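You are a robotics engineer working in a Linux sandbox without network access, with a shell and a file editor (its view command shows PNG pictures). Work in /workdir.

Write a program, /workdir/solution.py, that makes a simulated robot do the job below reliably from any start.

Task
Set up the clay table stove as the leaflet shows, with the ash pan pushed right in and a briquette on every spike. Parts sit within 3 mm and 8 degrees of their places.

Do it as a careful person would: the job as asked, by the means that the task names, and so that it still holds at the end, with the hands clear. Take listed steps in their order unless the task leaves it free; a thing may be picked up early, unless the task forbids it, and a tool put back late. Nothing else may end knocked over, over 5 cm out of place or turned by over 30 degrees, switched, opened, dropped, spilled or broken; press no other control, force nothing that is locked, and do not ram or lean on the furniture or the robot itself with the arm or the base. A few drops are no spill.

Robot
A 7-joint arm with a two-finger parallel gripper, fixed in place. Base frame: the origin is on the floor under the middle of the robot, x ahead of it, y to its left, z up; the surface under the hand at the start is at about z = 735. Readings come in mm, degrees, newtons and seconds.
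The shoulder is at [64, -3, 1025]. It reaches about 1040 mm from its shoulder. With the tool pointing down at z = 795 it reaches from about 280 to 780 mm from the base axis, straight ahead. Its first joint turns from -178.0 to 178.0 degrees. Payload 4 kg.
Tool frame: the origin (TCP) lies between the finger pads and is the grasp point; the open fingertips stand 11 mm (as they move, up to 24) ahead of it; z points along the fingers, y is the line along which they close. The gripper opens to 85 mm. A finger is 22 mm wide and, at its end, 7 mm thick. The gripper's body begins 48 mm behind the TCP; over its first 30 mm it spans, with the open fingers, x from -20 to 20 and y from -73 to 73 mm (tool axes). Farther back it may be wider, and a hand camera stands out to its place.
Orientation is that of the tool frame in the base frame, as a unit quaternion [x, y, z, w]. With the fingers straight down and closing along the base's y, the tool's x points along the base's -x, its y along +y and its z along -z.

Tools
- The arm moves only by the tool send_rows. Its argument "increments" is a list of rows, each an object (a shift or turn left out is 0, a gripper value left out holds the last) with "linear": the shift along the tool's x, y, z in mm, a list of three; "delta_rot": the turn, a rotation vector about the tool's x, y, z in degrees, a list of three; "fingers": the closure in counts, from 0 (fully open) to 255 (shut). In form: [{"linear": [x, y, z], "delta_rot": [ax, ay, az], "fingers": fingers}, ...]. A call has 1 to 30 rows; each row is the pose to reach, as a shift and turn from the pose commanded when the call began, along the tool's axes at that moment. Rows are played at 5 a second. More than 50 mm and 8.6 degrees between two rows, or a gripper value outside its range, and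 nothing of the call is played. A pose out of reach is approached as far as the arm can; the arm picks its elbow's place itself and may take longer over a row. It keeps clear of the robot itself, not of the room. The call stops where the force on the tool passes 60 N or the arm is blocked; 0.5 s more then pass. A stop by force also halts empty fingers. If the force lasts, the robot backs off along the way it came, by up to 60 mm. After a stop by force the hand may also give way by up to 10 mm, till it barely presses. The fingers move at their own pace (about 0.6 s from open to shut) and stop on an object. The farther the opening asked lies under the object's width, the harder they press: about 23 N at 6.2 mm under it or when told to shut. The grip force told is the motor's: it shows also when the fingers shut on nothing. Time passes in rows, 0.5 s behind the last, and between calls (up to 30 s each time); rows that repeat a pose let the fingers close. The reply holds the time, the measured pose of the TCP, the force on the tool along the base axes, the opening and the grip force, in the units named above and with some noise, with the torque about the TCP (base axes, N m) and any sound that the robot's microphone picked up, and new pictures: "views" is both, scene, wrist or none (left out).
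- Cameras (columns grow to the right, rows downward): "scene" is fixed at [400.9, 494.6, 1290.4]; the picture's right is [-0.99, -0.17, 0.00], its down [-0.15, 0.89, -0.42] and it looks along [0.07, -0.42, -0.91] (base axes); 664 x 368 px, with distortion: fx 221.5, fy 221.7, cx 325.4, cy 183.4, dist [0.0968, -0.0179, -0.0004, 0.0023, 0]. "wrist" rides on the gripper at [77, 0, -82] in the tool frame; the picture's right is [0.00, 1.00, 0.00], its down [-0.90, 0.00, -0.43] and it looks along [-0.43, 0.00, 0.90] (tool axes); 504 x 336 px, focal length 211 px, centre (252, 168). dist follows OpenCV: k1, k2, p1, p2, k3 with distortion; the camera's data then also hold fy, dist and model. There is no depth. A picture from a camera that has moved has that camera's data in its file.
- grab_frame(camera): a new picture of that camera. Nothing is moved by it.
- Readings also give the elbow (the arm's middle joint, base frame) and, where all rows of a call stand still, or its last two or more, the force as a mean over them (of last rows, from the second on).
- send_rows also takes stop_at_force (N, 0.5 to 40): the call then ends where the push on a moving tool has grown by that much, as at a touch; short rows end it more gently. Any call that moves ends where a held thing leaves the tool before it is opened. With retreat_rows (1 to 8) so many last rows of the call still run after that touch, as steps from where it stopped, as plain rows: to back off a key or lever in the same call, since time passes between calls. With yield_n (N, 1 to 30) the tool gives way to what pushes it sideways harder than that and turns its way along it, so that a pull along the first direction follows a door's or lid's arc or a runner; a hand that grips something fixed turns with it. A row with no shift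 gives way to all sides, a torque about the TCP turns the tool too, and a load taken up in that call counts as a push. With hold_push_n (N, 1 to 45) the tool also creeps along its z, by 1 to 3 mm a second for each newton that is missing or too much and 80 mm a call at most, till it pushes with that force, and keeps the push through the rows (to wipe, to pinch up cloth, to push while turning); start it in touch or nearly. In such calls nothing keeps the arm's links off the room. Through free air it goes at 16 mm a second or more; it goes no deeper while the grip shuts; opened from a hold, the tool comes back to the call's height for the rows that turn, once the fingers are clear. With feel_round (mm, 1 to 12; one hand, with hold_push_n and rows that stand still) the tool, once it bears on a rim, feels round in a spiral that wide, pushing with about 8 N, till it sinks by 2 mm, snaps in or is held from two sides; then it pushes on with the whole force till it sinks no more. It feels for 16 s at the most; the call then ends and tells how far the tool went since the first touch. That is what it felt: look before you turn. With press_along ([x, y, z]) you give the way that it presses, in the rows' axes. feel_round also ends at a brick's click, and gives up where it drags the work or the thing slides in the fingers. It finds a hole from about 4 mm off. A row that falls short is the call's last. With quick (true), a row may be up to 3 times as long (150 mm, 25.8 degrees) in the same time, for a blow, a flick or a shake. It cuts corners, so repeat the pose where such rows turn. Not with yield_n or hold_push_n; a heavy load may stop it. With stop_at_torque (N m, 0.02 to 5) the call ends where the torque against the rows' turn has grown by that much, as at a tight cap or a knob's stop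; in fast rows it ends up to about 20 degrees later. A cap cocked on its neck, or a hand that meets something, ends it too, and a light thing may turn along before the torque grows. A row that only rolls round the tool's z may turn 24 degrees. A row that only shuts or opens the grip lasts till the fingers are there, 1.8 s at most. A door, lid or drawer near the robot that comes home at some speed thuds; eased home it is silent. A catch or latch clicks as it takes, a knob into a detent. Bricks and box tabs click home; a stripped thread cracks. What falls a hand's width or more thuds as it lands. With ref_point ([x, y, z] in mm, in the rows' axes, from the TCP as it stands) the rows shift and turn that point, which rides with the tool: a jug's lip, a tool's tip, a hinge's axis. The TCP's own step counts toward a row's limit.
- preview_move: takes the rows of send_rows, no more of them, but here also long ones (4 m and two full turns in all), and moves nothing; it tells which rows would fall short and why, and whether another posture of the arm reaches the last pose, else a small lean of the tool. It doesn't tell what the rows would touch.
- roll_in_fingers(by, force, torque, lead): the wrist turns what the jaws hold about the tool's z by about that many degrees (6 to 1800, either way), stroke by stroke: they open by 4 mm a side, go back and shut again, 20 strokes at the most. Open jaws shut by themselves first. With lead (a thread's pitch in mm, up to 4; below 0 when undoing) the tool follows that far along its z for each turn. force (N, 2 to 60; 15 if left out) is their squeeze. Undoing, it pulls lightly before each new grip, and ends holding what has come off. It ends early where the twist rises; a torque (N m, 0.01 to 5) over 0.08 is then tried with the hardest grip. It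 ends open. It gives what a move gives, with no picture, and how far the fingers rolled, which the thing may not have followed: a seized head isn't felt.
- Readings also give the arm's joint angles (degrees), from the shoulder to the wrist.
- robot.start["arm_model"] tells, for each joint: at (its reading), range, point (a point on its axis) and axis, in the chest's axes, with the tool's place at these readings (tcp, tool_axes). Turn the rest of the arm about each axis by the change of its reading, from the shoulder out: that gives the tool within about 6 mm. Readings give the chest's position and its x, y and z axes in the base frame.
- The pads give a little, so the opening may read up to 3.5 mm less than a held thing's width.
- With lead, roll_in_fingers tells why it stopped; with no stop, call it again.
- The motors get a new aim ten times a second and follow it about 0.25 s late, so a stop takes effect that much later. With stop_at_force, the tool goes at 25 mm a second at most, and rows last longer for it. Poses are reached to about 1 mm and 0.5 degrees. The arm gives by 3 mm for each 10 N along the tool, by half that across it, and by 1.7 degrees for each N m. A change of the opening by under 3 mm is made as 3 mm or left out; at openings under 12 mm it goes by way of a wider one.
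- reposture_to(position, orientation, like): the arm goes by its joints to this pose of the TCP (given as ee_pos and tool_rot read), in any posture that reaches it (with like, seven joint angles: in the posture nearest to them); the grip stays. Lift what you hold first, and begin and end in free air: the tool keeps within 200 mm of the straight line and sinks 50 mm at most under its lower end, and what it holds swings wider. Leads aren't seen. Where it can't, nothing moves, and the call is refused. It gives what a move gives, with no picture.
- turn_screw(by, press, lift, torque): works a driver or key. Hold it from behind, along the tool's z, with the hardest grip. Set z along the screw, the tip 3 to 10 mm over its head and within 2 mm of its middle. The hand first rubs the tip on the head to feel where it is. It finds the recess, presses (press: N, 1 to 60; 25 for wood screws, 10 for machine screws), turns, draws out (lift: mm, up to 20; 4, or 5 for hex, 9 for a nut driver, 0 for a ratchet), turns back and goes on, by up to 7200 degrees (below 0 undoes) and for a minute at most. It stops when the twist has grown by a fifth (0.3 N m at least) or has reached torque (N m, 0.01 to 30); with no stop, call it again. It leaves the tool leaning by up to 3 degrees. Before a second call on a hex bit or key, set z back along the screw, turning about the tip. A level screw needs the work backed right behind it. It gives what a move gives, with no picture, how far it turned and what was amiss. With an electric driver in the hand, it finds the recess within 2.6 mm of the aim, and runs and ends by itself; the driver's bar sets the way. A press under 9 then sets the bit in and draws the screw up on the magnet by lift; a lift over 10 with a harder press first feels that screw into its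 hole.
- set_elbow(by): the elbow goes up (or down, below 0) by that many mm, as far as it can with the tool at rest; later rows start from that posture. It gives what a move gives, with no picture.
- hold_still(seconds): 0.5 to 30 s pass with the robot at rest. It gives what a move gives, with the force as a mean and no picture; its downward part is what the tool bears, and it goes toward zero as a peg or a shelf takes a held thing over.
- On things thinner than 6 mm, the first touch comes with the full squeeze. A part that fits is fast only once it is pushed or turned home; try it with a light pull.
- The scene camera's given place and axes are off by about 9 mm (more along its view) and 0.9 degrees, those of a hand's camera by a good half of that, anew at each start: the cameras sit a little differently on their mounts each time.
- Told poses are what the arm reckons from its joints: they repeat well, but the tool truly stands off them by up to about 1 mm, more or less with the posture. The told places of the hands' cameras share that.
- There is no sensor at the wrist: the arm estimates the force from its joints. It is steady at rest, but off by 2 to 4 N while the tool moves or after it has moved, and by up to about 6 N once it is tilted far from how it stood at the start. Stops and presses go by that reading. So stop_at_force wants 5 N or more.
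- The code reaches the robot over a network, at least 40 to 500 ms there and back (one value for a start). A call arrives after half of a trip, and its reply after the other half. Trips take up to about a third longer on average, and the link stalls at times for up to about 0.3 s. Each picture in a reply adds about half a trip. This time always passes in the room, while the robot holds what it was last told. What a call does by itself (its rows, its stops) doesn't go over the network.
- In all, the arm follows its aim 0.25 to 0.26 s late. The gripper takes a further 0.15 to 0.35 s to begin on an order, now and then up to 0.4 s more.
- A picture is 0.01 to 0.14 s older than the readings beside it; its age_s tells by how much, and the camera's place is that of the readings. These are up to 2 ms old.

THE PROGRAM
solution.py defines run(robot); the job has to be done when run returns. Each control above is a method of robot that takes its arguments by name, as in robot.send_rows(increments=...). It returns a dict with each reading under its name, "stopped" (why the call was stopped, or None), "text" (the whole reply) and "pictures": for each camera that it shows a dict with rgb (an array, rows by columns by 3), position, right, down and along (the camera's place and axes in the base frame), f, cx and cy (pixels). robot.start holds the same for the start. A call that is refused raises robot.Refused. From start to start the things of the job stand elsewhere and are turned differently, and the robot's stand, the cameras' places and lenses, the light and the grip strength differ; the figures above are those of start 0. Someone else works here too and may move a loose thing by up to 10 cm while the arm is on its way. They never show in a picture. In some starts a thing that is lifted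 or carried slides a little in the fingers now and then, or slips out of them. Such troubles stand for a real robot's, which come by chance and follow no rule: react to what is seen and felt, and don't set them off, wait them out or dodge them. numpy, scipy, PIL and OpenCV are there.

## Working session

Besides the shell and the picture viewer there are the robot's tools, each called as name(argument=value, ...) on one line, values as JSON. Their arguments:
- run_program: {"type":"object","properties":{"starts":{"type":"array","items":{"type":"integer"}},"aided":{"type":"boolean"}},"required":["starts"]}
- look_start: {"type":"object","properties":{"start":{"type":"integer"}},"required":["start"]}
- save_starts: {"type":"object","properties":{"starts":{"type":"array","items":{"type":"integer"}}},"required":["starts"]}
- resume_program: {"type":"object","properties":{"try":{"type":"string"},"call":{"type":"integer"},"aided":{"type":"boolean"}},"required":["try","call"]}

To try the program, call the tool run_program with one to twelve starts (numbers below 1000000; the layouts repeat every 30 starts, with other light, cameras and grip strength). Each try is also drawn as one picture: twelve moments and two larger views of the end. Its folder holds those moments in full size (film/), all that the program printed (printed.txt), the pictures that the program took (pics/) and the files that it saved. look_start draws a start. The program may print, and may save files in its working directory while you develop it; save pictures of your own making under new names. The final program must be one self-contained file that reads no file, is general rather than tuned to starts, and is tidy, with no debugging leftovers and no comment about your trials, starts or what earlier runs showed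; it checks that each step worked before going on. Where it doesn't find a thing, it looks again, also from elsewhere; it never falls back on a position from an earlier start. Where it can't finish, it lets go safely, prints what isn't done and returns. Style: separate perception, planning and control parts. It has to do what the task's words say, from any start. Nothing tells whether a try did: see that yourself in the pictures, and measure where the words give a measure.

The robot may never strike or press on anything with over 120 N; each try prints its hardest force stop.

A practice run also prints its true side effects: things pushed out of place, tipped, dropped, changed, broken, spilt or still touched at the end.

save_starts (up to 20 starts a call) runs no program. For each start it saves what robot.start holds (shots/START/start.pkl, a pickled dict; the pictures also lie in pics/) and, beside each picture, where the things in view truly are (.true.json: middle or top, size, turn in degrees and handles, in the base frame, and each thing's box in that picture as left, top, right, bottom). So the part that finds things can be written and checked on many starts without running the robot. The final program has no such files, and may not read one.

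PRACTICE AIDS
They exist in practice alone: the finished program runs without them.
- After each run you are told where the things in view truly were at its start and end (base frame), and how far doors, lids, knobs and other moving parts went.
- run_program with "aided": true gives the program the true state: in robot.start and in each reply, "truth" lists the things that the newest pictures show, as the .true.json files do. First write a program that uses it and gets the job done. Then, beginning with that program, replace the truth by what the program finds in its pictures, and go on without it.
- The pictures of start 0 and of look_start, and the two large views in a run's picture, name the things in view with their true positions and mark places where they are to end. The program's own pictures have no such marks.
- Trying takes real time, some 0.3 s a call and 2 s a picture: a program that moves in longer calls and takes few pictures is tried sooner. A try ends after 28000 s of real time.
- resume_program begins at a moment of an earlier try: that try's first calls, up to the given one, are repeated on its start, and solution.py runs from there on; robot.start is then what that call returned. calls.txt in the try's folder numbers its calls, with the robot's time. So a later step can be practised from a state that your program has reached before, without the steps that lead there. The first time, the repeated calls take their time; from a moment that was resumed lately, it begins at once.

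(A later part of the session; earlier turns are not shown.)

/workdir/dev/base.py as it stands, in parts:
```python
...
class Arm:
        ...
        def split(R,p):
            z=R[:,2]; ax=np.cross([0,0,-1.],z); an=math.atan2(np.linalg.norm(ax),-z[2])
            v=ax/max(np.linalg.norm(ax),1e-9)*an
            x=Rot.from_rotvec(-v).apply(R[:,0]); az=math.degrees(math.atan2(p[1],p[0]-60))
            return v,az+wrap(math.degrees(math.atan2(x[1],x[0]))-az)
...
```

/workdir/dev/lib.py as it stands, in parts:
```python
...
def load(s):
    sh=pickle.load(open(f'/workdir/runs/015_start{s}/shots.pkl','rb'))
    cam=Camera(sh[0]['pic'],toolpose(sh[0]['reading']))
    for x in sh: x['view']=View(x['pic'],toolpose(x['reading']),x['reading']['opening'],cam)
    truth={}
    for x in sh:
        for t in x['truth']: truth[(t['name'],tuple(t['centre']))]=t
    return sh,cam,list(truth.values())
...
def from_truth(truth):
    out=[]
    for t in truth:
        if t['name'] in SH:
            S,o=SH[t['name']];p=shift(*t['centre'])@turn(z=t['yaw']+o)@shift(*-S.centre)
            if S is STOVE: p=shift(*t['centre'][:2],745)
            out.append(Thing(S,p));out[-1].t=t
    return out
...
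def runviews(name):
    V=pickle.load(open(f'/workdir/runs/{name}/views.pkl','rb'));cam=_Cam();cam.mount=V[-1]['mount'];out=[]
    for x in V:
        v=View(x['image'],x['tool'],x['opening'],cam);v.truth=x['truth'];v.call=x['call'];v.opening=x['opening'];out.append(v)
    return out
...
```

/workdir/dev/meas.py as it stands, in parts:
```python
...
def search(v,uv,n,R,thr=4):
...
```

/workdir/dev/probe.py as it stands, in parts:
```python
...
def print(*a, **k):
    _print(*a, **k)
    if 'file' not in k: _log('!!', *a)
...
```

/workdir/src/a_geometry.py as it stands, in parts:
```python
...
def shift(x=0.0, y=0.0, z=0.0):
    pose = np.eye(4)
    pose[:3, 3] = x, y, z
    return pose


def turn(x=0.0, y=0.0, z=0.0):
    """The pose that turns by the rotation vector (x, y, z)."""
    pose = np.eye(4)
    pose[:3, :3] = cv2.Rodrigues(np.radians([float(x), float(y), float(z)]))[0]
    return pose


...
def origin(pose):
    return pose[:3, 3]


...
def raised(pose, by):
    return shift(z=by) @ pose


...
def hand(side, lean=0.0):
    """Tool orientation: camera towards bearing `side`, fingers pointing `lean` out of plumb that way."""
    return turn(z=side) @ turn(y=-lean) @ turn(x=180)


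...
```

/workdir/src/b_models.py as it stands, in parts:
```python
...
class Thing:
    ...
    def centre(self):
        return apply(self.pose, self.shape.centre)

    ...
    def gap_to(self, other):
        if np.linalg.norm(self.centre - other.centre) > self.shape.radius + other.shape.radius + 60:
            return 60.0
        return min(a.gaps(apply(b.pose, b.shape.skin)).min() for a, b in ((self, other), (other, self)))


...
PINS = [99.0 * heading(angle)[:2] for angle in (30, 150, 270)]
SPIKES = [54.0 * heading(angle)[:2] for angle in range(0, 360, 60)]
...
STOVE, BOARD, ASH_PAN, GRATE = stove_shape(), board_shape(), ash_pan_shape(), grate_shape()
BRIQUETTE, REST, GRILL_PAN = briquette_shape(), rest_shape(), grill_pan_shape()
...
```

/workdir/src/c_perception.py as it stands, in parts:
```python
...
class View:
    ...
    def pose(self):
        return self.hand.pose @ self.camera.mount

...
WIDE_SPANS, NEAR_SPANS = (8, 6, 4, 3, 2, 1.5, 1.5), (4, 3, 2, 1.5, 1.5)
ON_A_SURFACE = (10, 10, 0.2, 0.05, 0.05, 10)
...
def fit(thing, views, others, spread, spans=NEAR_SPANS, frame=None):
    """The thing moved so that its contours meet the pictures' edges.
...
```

```bash
cd /workdir; sed -n '/errors briquette 5/,/errors pan rest 1/p' runs/019_start89/log.txt | cut -c1-230; sed -n '/errors pan rest 3/,$p' runs/019_start89/log.txt | cut -c1-230
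```

```text
[ 512.9 c215]    errors briquette 5 [0.8 0.2]
[ 512.9 c215]    errors briquette 5 [0.8 0.2]
[ 512.9 c215] plan ('briquette', array([ 785. , -295.4,  770.7]), np.float64(3.4), (array([ -0., -22.,   0.]), -27.740490177527786), 0.04112025452899297, 56.7)
[ 522.0 c218] follow v47 True briquette [ 785.2 -295.7  770.7] tilt 0.0 yaw 33.0 sup 0.97/61  ERR [ 0.2  0.3 -0.3] tt 0
[ 533.7 c226]   reply stopped in row 7: the held thing left the tool; the commanded pose is now the measured one [771.3, -261.4, 931.6] [0.8, 0.0, 0.8] 0.0 heard: thud | stopped in row 7: the held thing left the tool; the commande
[ 536.0 c226] !! briquette 6: a move was stopped (stopped in row 7: the held thing left the tool; the commanded pose is now the measured one)
[ 570.7 c240] found (v53) stove [722.1  94.2 800.7] tilt 0.1 yaw 0.0 sup 0.84/1682 
      grill pan [688.  399.4 774.4] tilt 0.0 yaw -0.1 sup 0.79/456 
      briquette [ 832.3 -298.1  763.8] tilt 76.9 yaw 84.9 sup 0.66/66 
      pan rest [642.9 240.2 757.6] tilt 0.0 yaw -0.0 sup 0.78/203 
      pan rest [476.1 305.9 747.6] tilt 0.0 yaw -0.0 sup 0.76/235 
      pan rest [558.  171.8 757.6] tilt 0.0 yaw -0.0 sup 0.76/224
[ 570.7 c240] plan None
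[ 570.7 c240] plan None
[ 570.7 c240] plan ('briquette', array([ 832.3, -298.1,  763.8]), np.float64(8.7), (array([-0.1, 43.1,  0. ]), 174.81324954391576), -90.00000000000001, 60.0)
[ 601.0 c245] follow v54 False briquette [ 832.3 -298.1  763.8] tilt 76.9 yaw 84.9 sup 0.19/66  ERR [ 8.3 -5.1 -8.2] tt 65
[ 601.0 c245] !! briquette 6: things are not where they were around the briquette
[ 646.9 c261] found (v60) stove [722.1  94.2 800.7] tilt 0.1 yaw 0.0 sup 0.84/1682 
      grill pan [688.3 399.1 774.6] tilt 0.0 yaw -0.2 sup 0.77/456 
      briquette [ 829.4 -296.7  764.5] tilt 68.3 yaw 88.1 sup 0.78/66 
      pan rest [643.1 240.1 757.7] tilt 0.0 yaw -0.0 sup 0.81/200 
      pan rest [476.1 305.9 747.6] tilt 0.0 yaw 0.0 sup 0.77/235 
      pan rest [558.1 171.9 757.6] tilt 0.0 yaw 0.0 sup 0.76/224
[ 646.9 c261] plan None
[ 646.9 c261] plan None
[ 646.9 c261] plan ('briquette', array([ 829.4, -296.7,  764.5]), 13.4, (array([ 0.5, 36.7,  0. ]), 178.23646761561164), 30.000000000000004, 60.0)
[ 678.0 c266] follow v61 True briquette [ 824.9 -293.3  771.2] tilt 64.7 yaw 90.0 sup 0.90/66  ERR [ 0.9 -0.3 -0.8] tt 65
[ 720.5 c279] in hand v62 briquette sup 0.91/57 slide [-0.1  0.1 -0.2] [-0.   0.1 -0.2] w 40.0  ERR [ 0.3  0.9 -0.6] tt 180
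[ 728.4 c282] in hand v63 briquette sup 0.90/57 slide [ 0.  0. -0.] [-0. -0. -0.] w 40.0  ERR [ 0.7  0.2 -0. ] tt 180
[ 735.3 c286] let go briquette [ 770.6 -305.5  770.7] [2.0, 0.3, 4.6] [-68.2, 103.5, -80.8, 51.4, 10.6, 43.6, 97.2]
[ 739.3 c288] plan ('briquette', array([ 770.6, -305.5,  770.7]), np.float64(3.4), (array([  0.1, -22.1,   0. ]), 0.20465546383634692), 0.04112025452899318, 56.7)
[ 750.4 c291] follow v64 True briquette [ 770.4 -305.7  770.7] tilt 0.1 yaw -59.8 sup 0.95/61  ERR [ 0.4  0.3 -0.3] tt 180
[ 768.5 c300] in hand v65 briquette sup 0.95/47 slide [ 0.1 -0.1  0.1] [-0.1  0.  -0.2] w 34.6  ERR [ 0.8  0.6 -0.1] tt 180
[ 774.0 c303] in hand v66 briquette sup 0.86/47 slide [-0.1  0.   0. ] [-0.  -0.1 -0.1] w 34.6  ERR [ 0.2  0.8 -0.7] tt 180
[ 782.8 c308] let go briquette [668.4  94.2 821.5] [1.3, 1.0, 4.0] [4.3, 40.0, -10.4, 93.7, 24.6, 26.8, -31.2]
[ 789.8 c312] seated v67 briquette [668.4  93.9 821.8] tilt 0.1 yaw -60.2 sup 0.87/61 moved [ 0.  -0.3  0.2]  ERR [ 0.4 -0.1 -0.2] tt 180
[ 789.8 c312]    errors briquette 6 [0.4 0.3]
[ 789.8 c312]    errors briquette 6 [0.4 0.3]
[ 789.8 c312] plan ('pan rest', array([643.1, 240.1, 757.7]), np.float64(1.5), (array([  0., -22.,   0.]), -0.0003829015988491702), 0.04112025452899357, 46)
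[ 794.0 c314] follow v68 True pan rest [642.7 240.4 757.7] tilt 0.0 yaw 0.0 sup 0.73/55  ERR [-0.3  0.4 -0.3] tt 0
[ 804.5 c321]   reply stopped in row 5: the held thing left the tool; the commanded pose is now the measured one [636.7, 240.5, 806.8] [0.4, 1.5, -0.7] 0.0 stopped in row 5: the held thing left the tool; the commanded pose is now 
[ 806.3 c321] !! pan rest 1: a move was stopped (stopped in row 5: the held thing left the tool; the commanded pose is now the measured one)
[ 843.8 c335] found (v74) stove [722.1  94.2 800.7] tilt 0.1 yaw 0.0 sup 0.84/1682 
      grill pan [688.  399.6 774.6] tilt 0.0 yaw -0.3 sup 0.79/465 
      pan rest [642.7 240.  757.6] tilt 0.0 yaw 0.0 sup 0.78/204 
      pan rest [476.1 306.3 747.8] tilt 0.0 yaw 0.0 sup 0.77/238 
      pan rest [558.  172.5 757.6] tilt 0.0 yaw -0.0 sup 0.74/224
[ 843.8 c335] plan ('pan rest', array([642.7, 240. , 757.6]), np.float64(1.1), (array([  0., -22.,   0.]), -0.00010388391073506761), 0.04112025452899357, 46)
[ 856.8 c338] follow v75 True pan rest [642.8 239.8 757.6] tilt 0.0 yaw 0.0 sup 0.72/55  ERR [-0.2  0.8 -0.4] tt 0
[ 869.7 c344] in hand v76 pan rest sup 0.78/45 slide [-0.4 -0.1 -0.2] [0.  0.  0.1] w 23.8  ERR [-0.4  0.5  0.1] tt 1
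[ 874.0 c347] in hand v77 pan rest sup 0.82/45 slide [ 0.1 -0.  -0.1] [ 0.  -0.   0.1] w 23.8  ERR [-0.1  0.6  0.2] tt 0
[ 882.8 c352] let go pan rest [808.3 144.3 857.5] [1.4, 1.0, 1.9] [0.2, 59.6, -34.8, 52.5, 42.6, 56.2, -32.6]
[ 890.0 c356] seated v78 pan rest [808.3 144.1 857.5] tilt 0.2 yaw 0.2 sup 0.88/55 moved [ 0.  -0.2 -0.1]  ERR [ 0.3  0.1 -0.5] tt 0
[ 890.0 c356]    errors pan rest 1 [0.7 0.2]
[ 965.7 c395]    errors pan rest 3 [0.5 0.2]
[ 965.7 c395]    errors pan rest 3 [0.5 0.2]
[ 965.7 c395] plan ('grill pan', array([688. , 399.6, 774.6]), 1.8, (array([-15.,  -0.,   0.]), 134.74321234484415), 45.035035495037484, 17)
[ 977.6 c398] follow v87 True grill pan [688.1 399.4 774.6] tilt 0.0 yaw -0.1 sup 0.78/137  ERR [ 0.1  0.4 -0.4] tt 0
[1000.0 c408] in hand v88 grill pan sup 0.65/65 slide [-3.6 -0.8 13.3] [ 1.3 -3.5  0.2] w 6.1  ERR [-2.  -2.8 -0.5] tt 2
[1003.8 c410] in hand v89 grill pan sup 0.65/66 slide [-0.4 -0.1  0.6] [ 0.3 -0.5  0.1] w 6.1  ERR [-2.  -3.4 -1.5] tt 3
[1012.3 c415] let go grill pan [722.6  94.2 901.9] [0.6, 1.2, -0.5] [2.6, 47.2, -44.1, 77.4, 52.7, 67.0, -10.8]
[1032.9 c422] seated v91 grill pan [725.1  99.  900.6] tilt 0.6 yaw -88.7 sup 0.77/325 moved [ 2.6  4.9 -1.4]  ERR [ 0.1  1.  -0.4] tt 0
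[1032.9 c422]    errors grill pan [5.7 1.4]
[1032.9 c422]    errors grill pan [5.7 1.4]
[1032.9 c422]    errors grill pan [5.7 1.4]
[1032.9 c422] plan ('grill pan', array([725.1,  99. , 900.6]), 0.2, (array([14.7, -0.6,  0. ]), -43.654490599225625), -44.95509719486328, 17)
[1043.8 c425] follow v92 True grill pan [725.3  98.9 900.1] tilt 0.1 yaw -87.8 sup 0.81/139  ERR [ 0.3  0.9 -0.9] tt 0
[1058.7 c433] in hand v93 grill pan sup 0.65/49 slide [ 1.4 -0.4 -0.6] [0.3 1.1 0.4] w 6.1  ERR [ 1.3 -0.2  3.2] tt 2
[1063.5 c436] in hand v94 grill pan sup 0.67/50 slide [-0.   0.   0.3] [-0.2 -0.2  0.1] w 6.1  ERR [0.7 0.2 2.9] tt 2
[1068.6 c438] let go grill pan [722.8  95.1 903.2] [-0.1, 1.2, -0.1] [-27.7, 43.1, -37.9, 83.2, 16.5, 50.3, -53.4]
[1085.1 c444] seated v96 grill pan [720.6  94.  900.8] tilt 1.1 yaw -88.9 sup 0.84/322 moved [-2.2 -1.  -2.5]  ERR [-0.4 -1.  -0.2] tt 0
[1085.1 c444]    errors grill pan [1.4 1.5]
[1085.1 c444]    errors grill pan [1.4 1.5]
[1085.1 c444] !! The stove is set up.
[1086.4 c445] end 45.653508097
```

```bash
cd /workdir; cat > dev/q3.py <<'E'
from lib import *
import re,collections
R=collections.defaultdict(list)
SE=(3,3,.3,.3,.3,3)
rng=np.random.default_rng(0)
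for r in sorted(glob.glob('/workdir/runs/01[89]_*')):
    r=r.split('/')[-1];V=runviews(r);log=open(f'/workdir/runs/{r}/log.txt').read()
    m=re.search(r'stove \[(.*?)\] tilt \S+ yaw (\S+)',log);c=np.array(m.group(1).split(),float)
    stove=Thing(STOVE,shift(c[0],c[1],c[2]-56)@turn(z=float(m.group(2))))
    for kind,n,name in re.findall(r'(seated|follow) v(\d+) (?:True |False )?(briquette|pan rest)',log):
        v=V[int(n)];T=[t for t in from_truth(v.truth) if t.shape is not STOVE and t.t['tilt']<1]
        for t in T: t.pose=raised(t.pose,stove.pose[2,3]-745)
        S=BRIQUETTE if name=='briquette' else REST
        if kind=='seated':
            P=[stove.pose@shift(*s,51) for s in SPIKES] if S is BRIQUETTE else [stove.pose@shift(*s,100) for s in PINS]
            for p in P:
                t=Thing(S,p);there=[o for o in T if o.shape is S and np.linalg.norm(o.centre-t.centre)<8]
                near=np.linalg.norm(t.centre[:2]-origin(v.hand.pose)[:2])<25
                f=fit(t,[v],[stove]+[o for o in T if o not in there],SE)
                if f.shown>35: R[name,'seat',bool(there),near].append(f.support)
        else:
            for k in range(6):
                p=shift(*origin(v.hand.pose)[:2]+rng.uniform(-50,50,2),stove.pose[2,3]);t=Thing(S,p)
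                if all(t.gap_to(o)>0 for o in T+[stove]):
                    f=fit(t,[v],T+[stove],ON_A_SURFACE,WIDE_SPANS[1:])
                    if f.shown>35 and all(f.gap_to(o)>0 for o in T+[stove]):R[name,'free',False].append(f.support)
            for t in T:
                if t.shape is S and np.linalg.norm(t.centre[:2]-origin(v.hand.pose)[:2])<25:
                    R[name,'free',True].append(fit(t,[v],[o for o in T if o is not t]+[stove],ON_A_SURFACE,WIDE_SPANS[1:]).support)
for k in sorted(R): print(k,len(R[k]),np.percentile(R[k],[0,5,25,50,75,95,100]))
E
cd dev; python q3.py
```

```text
('briquette', 'free', False) 122 [0.1  0.16 0.19 0.24 0.28 0.36 0.43]
('briquette', 'free', True) 38 [0.86 0.87 0.91 0.93 0.96 0.97 0.98]
('briquette', 'seat', False, np.False_) 81 [0.08 0.12 0.15 0.17 0.2  0.22 0.25]
('briquette', 'seat', False, np.True_) 2 [0.69 0.7  0.74 0.78 0.83 0.87 0.88]
('briquette', 'seat', True, np.False_) 62 [0.6  0.63 0.75 0.81 0.88 0.93 0.98]
('briquette', 'seat', True, np.True_) 28 [0.58 0.61 0.66 0.76 0.79 0.87 0.98]
('pan rest', 'free', False) 75 [0.11 0.14 0.17 0.22 0.27 0.35 0.44]
('pan rest', 'free', True) 23 [0.54 0.55 0.58 0.65 0.73 0.79 0.81]
('pan rest', 'seat', False, np.False_) 4 [0.15 0.16 0.18 0.19 0.2  0.2  0.2 ]
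('pan rest', 'seat', True, np.False_) 4 [0.78 0.79 0.82 0.84 0.85 0.86 0.86]
('pan rest', 'seat', True, np.True_) 12 [0.64 0.68 0.75 0.77 0.81 0.87 0.89]
```

```bash
cd /workdir; sed -n '/errors briquette 1/,/errors briquette 2/p' runs/019_start32/log.txt | cut -c1-230 | grep -v "^      "; sed -n '1,/errors ash pan/p' runs/019_start32/log.txt | cut -c1-230; sed -n '1,/errors ash pan/p' runs/019_start34/log.txt | cut -c1-200;  grep -h "let go" runs/019*/log.txt | awk -F'[' '{print $5}' | tr -d ']' | awk -F, '{printf "%d/%d/%d ", $1,$2,$3}'
```

```text
[ 367.8 c156]    errors briquette 1 [0.3 0.2]
[ 367.8 c156]    errors briquette 1 [0.3 0.2]
[ 367.8 c156] plan ('briquette', array([ 784.9, -146.3,  770.9]), np.float64(4.5), (array([ -0., -12.,   0.]), -27.96251061841229), 60.00693122779505, 56.7)
[ 374.2 c158] follow v37 True briquette [ 785.  -146.3  770.8] tilt 0.0 yaw 33.0 sup 0.96/61  ERR [ 0.  -0.3 -0.2] tt 0
[ 391.2 c166] in hand v38 briquette sup 0.71/46 slide [-0.   0.3  0.3] [-0.1  1.3  0. ] w 34.4  ERR [0.7 0.2 1.1] tt 2
[ 397.0 c169] in hand v39 briquette sup 0.79/46 slide [-0.1 -0.   0.3] [-0.   0.5  0.1] w 34.4  ERR [ 0.5 -0.   0.3] tt 1
[ 397.0 c169] !! briquette 2: the briquette sits too badly in the fingers
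[ 400.5 c171] in hand v40 briquette sup 0.77/46 slide [-0.2 -0.1  0.2] [ 0.  0. -0.] w 34.4  ERR [ 0.3 -0.6  0.6] tt 1
[ 410.1 c173] let go briquette [710.5  23.2 771.4] [-1.4, 0.5, 4.5] [23.6, 58.9, 45.6, 72.7, -47.6, 56.1, 27.6]
[ 451.0 c189] found (v46) stove [722.1 243.7 800.9] tilt 0.0 yaw 0.0 sup 0.81/1540 
[ 451.0 c189] plan ('briquette', array([710.5,  23.7, 770.8]), np.float64(4.5), (array([ -0., -12.,   0.]), -1.053413440869942), 60.00693122779505, 56.7)
[ 467.3 c192] follow v47 True briquette [710.6  23.3 770.8] tilt 0.0 yaw 0.5 sup 0.92/61  ERR [ 0.6 -0.7 -0.2] tt 0
[ 484.4 c201] in hand v48 briquette sup 0.72/45 slide [-0.   0.2 -0.1] [-0.1 -0.2  0.1] w 34.7  ERR [ 0.1 -0.2  0.1] tt 0
[ 490.1 c204] in hand v49 briquette sup 0.80/45 slide [ 0.2  0.  -0.2] [-0.   0.1  0.2] w 34.7  ERR [0.5 0.2 0.1] tt 0
[ 495.5 c206] let go briquette [750.1 290.3 822.1] [-0.9, 0.1, 0.6] [29.1, 67.9, 40.8, 33.8, -47.2, 78.1, 53.7]
[ 502.0 c210] seated v50 briquette [749.8 290.3 822.1] tilt 0.1 yaw 59.4 sup 0.77/61 moved [-0.3  0.  -0. ]  ERR [0.8 0.3 0.1] tt 0
[ 502.0 c210]    errors briquette 2 [0.2 0.6]
[  66.1 c23] found (v9) stove [722.1 243.7 800.9] tilt 0.0 yaw 0.0 sup 0.81/1540 
      grill pan [713.  576.8 774.7] tilt 0.0 yaw 97.1 sup 0.77/561 
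      grate [752.2   8.7 775.9] tilt 0.0 yaw 30.0 sup 0.80/1038 
      ash pan [486.2  70.1 758.2] tilt 4.3 yaw -178.1 sup 0.70/663 
      briquette [ 546.2 -154.5  770.1] tilt 0.8 yaw 44.0 sup 0.83/173 
      briquette [ 785.1 -146.5  770.9] tilt 0.0 yaw 32.4 sup 0.80/162 
      briquette [637.9 -81.4 770.8] tilt 0.0 yaw -4.7 sup 0.80/184 
      briquette [ 645.  -146.3  770.8] tilt 0.0 yaw 10.3 sup 0.79/183 
      briquette [494.7   2.6 752.1] tilt 90.0 yaw 80.7 sup 0.81/281 
      briquette [ 715.  -146.4  770.8] tilt 0.0 yaw 21.8 sup 0.75/171 
      pan rest [558.1 377.7 758. ] tilt 0.0 yaw -0.0 sup 0.78/210 
      pan rest [467.3 450.6 747.9] tilt 0.0 yaw 0.0 sup 0.77/194 
      pan rest [558.2 321.8 758. ] tilt 0.0 yaw -0.0 sup 0.75/269
[  66.1 c23] plan ('ash pan', array([486.2,  70.1, 758.2]), 6.6, (array([ 0.3, 10.7,  0. ]), 1.9602912252852125), -179.998240231503, 40)
[  87.0 c26] follow v10 True ash pan [487.2  69.9 758.1] tilt 4.3 yaw -177.8 sup 0.82/83  ERR [ 2.2 -0.1  1.1] tt 4
[ 110.0 c35] in hand v11 ash pan sup 0.73/20 slide [-0.2  0.2  6. ] [-0.  -2.9 -0.1] w 17.9  ERR [-0.3  0.9 -5.4] tt 0
[ 118.2 c38] in hand v12 ash pan sup 0.61/20 slide [-0.1 -0.  -0.7] [-0.  -0.5  0. ] w 17.9  ERR [-0.3  0.4 -4. ] tt 3
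[ 123.3 c43]   reply stopped in row 6: the force on the tool changed by as much as was asked; the commanded pose now lies on the row's line, as far along as the tool got [432.9, 242.8, 799.4] [0.6, 0.3, -3.1] 17.9 stopped in row 6
[ 128.0 c45] in hand v13 ash pan sup 0.53/20 slide [ 0.1 -0.   0.1] [0.  0.2 0. ] w 17.9  ERR [-0.3 -0.5 -0.2] tt 6
[ 130.6 c47] in hand v14 ash pan sup 0.60/20 slide [0.5 0.  0.7] [ 0.   0.3 -0. ] w 17.9  ERR [-0.5  0.4 -1.7] tt 5
[ 135.8 c52]   reply stopped in row 7: the force on the tool changed by as much as was asked; the commanded pose now lies on the row's line, as far along as the tool got [432.6, 243.1, 799.6] [1.1, -0.4, -1.2] 17.9 stopped in row 
[ 140.5 c54] in hand v15 ash pan sup 0.66/20 slide [-0.  -0.1  0.3] [0.  0.2 0. ] w 17.9  ERR [ 0.3  0.  -1.4] tt 5
[ 143.1 c56] in hand v16 ash pan sup 0.56/20 slide [0.2 0.  0.6] [0.  0.3 0. ] w 17.9  ERR [ 0.1 -0.1 -2.4] tt 5
[ 148.2 c61]   reply stopped in row 6: the force on the tool changed by as much as was asked; the commanded pose now lies on the row's line, as far along as the tool got [432.6, 243.7, 800.2] [-2.0, -0.1, -2.1] 17.9 stopped in row
[ 153.0 c63] in hand v17 ash pan sup 0.58/20 slide [ 0.3 -0.   1.5] [0.  1.1 0. ] w 17.9  ERR [-0.1  0.5 -4.4] tt 4
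[ 155.6 c65] in hand v18 ash pan sup 0.73/20 slide [-0.1  0.   0.2] [ 0.   0.2 -0. ] w 17.9  ERR [ 0.  -0.5 -3.7] tt 4
[ 173.0 c75] let go ash pan [632.6 243.5 773. ] [-0.8, 0.7, 0.7] [14.2, 44.3, -25.7, 99.7, 46.7, 35.1, 110.9]
[ 196.2 c82]   reply stopped in row 19: the force on the tool changed by as much as was asked; the commanded pose now lies on the row's line, as far along as the tool got [561.5, 243.8, 782.5] [0.4, -3.2, -0.1] 0.0 stopped in row 
[ 215.2 c87] seated v20 ash pan [682.2 243.  772.2] tilt 0.2 yaw 0.1 sup 0.67/177 moved [-1.4 -0.7  0.1]  ERR [-1.8 -0.   0.2] tt 0
[ 215.2 c87]    errors ash pan [1.6 0.2]
[  62.2 c23] found (v9) stove [672.1 194.8 800.3] tilt 0.0 yaw 0.1 sup 0.80/1558 
      grill pan [638.  500.  774.3] tilt 0.1 yaw -0.1 sup 0.81/631 
      grate [702.3 -40.1 775.4] tilt 0.0 yaw 30.1 sup 0.78/1016 
      ash pan [540.5  10.8 759.6] tilt 0.0 yaw 90.0 sup 0.76/581 
      briquette [ 588.5 -130.3  770.2] tilt 0.0 yaw -4.9 sup 0.84/194 
      briquette [ 745.9 -221.4  770.2] tilt 0.0 yaw 31.3 sup 0.85/89 
      briquette [ 520.6 -125.4  770.3] tilt 0.0 yaw 42.8 sup 0.78/183 
      briquette [ 595.5 -195.3  770.3] tilt 0.0 yaw 9.4 sup 0.79/108 
      briquette [ 525.6 -195.5  770.3] tilt 0.0 yaw -1.5 sup 0.78/113 
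      briquette [ 665.7 -195.4  770.1] tilt 0.0 yaw 23.2 sup 0.77/144 
      pan rest [442.1 419.6 747.4] tilt 0.0 yaw -0.0 sup 0.78/198 
      pan rest [508.  384.8 757.4] tilt 0.0 yaw 0.0 sup 0.76/310 
      pan rest [508.1 272.6 757.3] tilt 0.0 yaw -0.0 sup 0.75/301
[  62.2 c23] plan ('ash pan', array([540.5,  10.8, 759.6]), 2.0, (array([0., 5., 0.]), 90.0066116903112), 0.05745732233311655, 40)
[  84.2 c26] follow v10 False ash pan [540.5  10.5 759.5] tilt 0.0 yaw 90.1 sup 0.81/86  ERR [ 0.5 -0.5 -0.5] tt 0
[  84.2 c26] !! ash pan: things are not where they were around the ash pan
[ 123.2 c41] found (v16) stove [672.1 194.8 800.3] tilt 0.0 yaw 0.1 sup 0.80/1558 
      grill pan [637.7 499.8 774.1] tilt 0.0 yaw 0.1 sup 0.77/396 
      grate [702.3 -40.2 775.5] tilt 0.0 yaw 30.2 sup 0.70/513 
      ash pan [540.6  10.7 759.6] tilt 0.0 yaw 90.1 sup 0.82/456 
      briquette [ 746.5 -220.7  770.3] tilt 0.0 yaw 31.8 sup 0.94/70 
      briquette [ 588.8 -130.2  770.4] tilt 0.0 yaw -5.8 sup 0.82/192 
      briquette [ 666.1 -195.   770.4] tilt 0.0 yaw 22.6 sup 0.79/94 
      briquette [ 544.5 -144.5  770.3] tilt 0.0 yaw 43.6 sup 0.75/180 
      briquette [ 596.  -195.1  770.3] tilt 0.0 yaw 9.0 sup 0.75/109 
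      briquette [ 526.  -195.1  770.3] tilt 0.0 yaw 1.4 sup 0.75/114 
      pan rest [508.2 272.2 757.3] tilt 0.0 yaw 0.0 sup 0.76/208 
      pan rest [441.8 419.3 747.3] tilt 0.0 yaw -0.0 sup 0.76/168 
      pan rest [507.6 384.2 757.3] tilt 0.0 yaw 0.0 sup 0.73/167
[ 123.2 c41] plan ('ash pan', array([540.6,  10.7, 759.6]), 2.0, (array([-0.,  5.,  0.]), 90.0600203201146), 0.05745732233311655, 40)
[ 134.8 c43] follow v17 True ash pan [540.4  10.2 759.6] tilt 0.0 yaw 90.2 sup 0.85/86  ERR [ 0.4 -0.8 -0.4] tt 0
[ 150.8 c51] in hand v18 ash pan sup 0.81/70 slide [-0.1  0.4 -0.1] [ 0.1 -0.   0.1] w 18.1  ERR [-0.7  0.4 -0.2] tt 0
[ 158.7 c54] in hand v19 ash pan sup 0.77/70 slide [-0.2  0.3  0.5] [ 0.3 -0.1 -0. ] w 18.1  ERR [-1.  -0.  -0.9] tt 0
[ 170.7 c60] let go ash pan [583.2 194.1 771.5] [-0.9, -0.7, 0.4] [26.3, 44.3, 6.0, 93.0, -7.8, 47.7, -16.3]
[ 182.1 c65]   reply stopped in row 19: the force on the tool changed by as much as was asked; the commanded pose now lies on the row's line, as far along as the tool got [511.3, 193.7, 782.3] [0.4, -
[ 200.2 c70] seated v21 ash pan [632.4 195.4 771.7] tilt 0.2 yaw -0.0 sup 0.72/178 moved [-1.2  0.6  0.1]  ERR [-1.6  1.4 -0.3] tt 0
[ 200.2 c70]    errors ash pan [1.4 0.2]
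29/48/-5 14/57/-21 24/60/-5 28/60/-5 3/47/-7 12/47/7 14/44/-25 36/57/41 32/68/48 23/58/45 29/67/40 36/64/55 35/59/39 31/61/41 -12/76/5 39/61/47 25/62/20 17/46/-17 8/50/-10 5/38/-9 26/44/6 8/45/-13 17/54/-1 15/62/-15 2/55/5 145/-76/99 38/46/-4 20/53/-19 27/65/-11 21/67/-32 8/52/-14 31/54/32 159/-74/102 25/45/-4 9/55/-22 21/65/6 16/66/-11 19/57/4 34/66/18 12/58/-12 22/56/0 9/48/1 -22/62/-39 16/63/-10 17/58/-26 14/49/2 36/54/0 8/46/-3 7/47/-2 8/57/0 7/66/-13 7/62/9 17/55/10 -4/54/-17 -68/103/-80 4/40/-10 0/59/-34 -5/44/-37 -18/53/-40 2/47/-44 -27/43/-37 
```

```bash
cd /workdir; python - <<'E'
import pickle
s=pickle.load(open('shots/0/start.pkl','rb'))
m=s['arm_model'];print({k:m[k] for k in ('at','range')})
E
grep -h "plan\|in hand v36" runs/019_start89/log.txt | sed -n 4,8p | cut -c1-200; cat dev/plan1.py
```

```text
{'at': [53.83, 16.61, -2.41, 88.49, 0.71, 74.9, 123.71], 'range': [[-175.0, 175.0], [-126.0, 126.0], [-175.0, 175.0], [2.0, 145.0], [-175.0, 175.0], [-117.0, 117.0], [-175.0, 175.0]]}
[ 285.1 c101] plan ('briquette', array([ 715. , -295.7,  770.7]), 0.0, (array([ -0., -12.,   0.]), -38.015906637944134), 0.04010569549421223, 56.7)
[ 333.5 c125] plan ('briquette', array([ 585.3, -314.8,  770.7]), np.float64(2.6), (array([-0., -2.,  0.]), -7.232177798426552), 60.03981164285845, 56.7)
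[ 379.9 c148] plan ('briquette', array([ 645.2, -295.7,  770.7]), np.float64(1.8), (array([-0., -2.,  0.]), -49.289283263863176), -59.96179057145376, 56.7)
[ 405.0 c159] in hand v36 briquette sup 0.92/49 slide [-0.4 -0.2  5.3] [-0.1  0.3 -0.2] w 34.6  ERR [ 0.7  0.5 -0.9] tt 0
[ 426.4 c171] plan ('briquette', array([ 638.1, -231. ,  770.8]), np.float64(2.4), (array([-0., -2.,  0.]), -5.111193221790148), -59.96179057145376, 56.7)
from lib import *
import json
exec(open('/workdir/src/d_planning.py').read())
def layout(s):
    d=pickle.load(open(f'/workdir/shots/{s}/start.pkl','rb'));T={}
    for f in glob.glob(f'/workdir/shots/{s}/pics/*.true.json'):
        j=json.load(open(f)); j=j if isinstance(j,list) else j.get('things',j)
        for t in j: T[(t['name'],tuple(t['centre']))]=t
    th=[t for t in from_truth(T.values()) if t.shape is not STOVE]
    g=[t for t in th if t.shape is GRATE][0].centre
    sc=Scene(Thing(STOVE,shift(g[0]-30,g[1]+235,745)));sc.loose=th
    for t in th:
        if t.t['tilt']>60: t.pose=shift(*t.centre[:2])@resting(t.shape,turn(z=80)@ON_ITS_SIDE,735)
        elif t.t['tilt']>2 and t.shape is ASH_PAN: t.pose=shift(*t.centre)@turn(y=-4)@shift(*-t.centre)@t.pose
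    return sc,Reach(d)
def desc(tool,R): 
    return f"{R.joints(tool)[6]:.0f}"
if __name__=='__main__':
  for s in (range(30) if len(sys.argv)<2 else map(int,sys.argv[1:])):
    sc,R=layout(s);P=Planner(sc,R);t0=time.time();o=[]
    for seat in seats(sc):
        for b in P.in_the_way(seat):
            p=P.set_aside(b);o.append(f'[aside {b.shape.name} {p and round(p.cost,1)}]');b.pose=p.goal
        for k in range(3):
            c=[t for t in sc.loose if t.shape is seat.shape]
            if not c: o.append('none');p=None;break
            p=P.transfer([t for t in c if tilt(t.pose)<25],seat.turns(),seat.lead)
            if p: break
            p=P.set_aside(c[0]);o.append(f'[reset {seat.name} {p and (round(p.cost,1),p.goal[:3,3].round(),round(yaw(p.goal)),round(tilt(p.goal)))}]')
            if not p: break
            c[0].pose=p.goal if tilt(p.goal)<170 else end_for_end(Thing(c[0].shape,p.goal)).pose
        if not p: o.append('FAIL '+seat.name);continue
        o.append(f'{p.cost:.1f}');sc.loose.remove(p.thing);sc.placed.append(Thing(seat.shape,seat.pose))
    print(s,origin(sc.stove.pose)[:2],' '.join(o),f'{time.time()-t0:.0f}s',flush=True)
```

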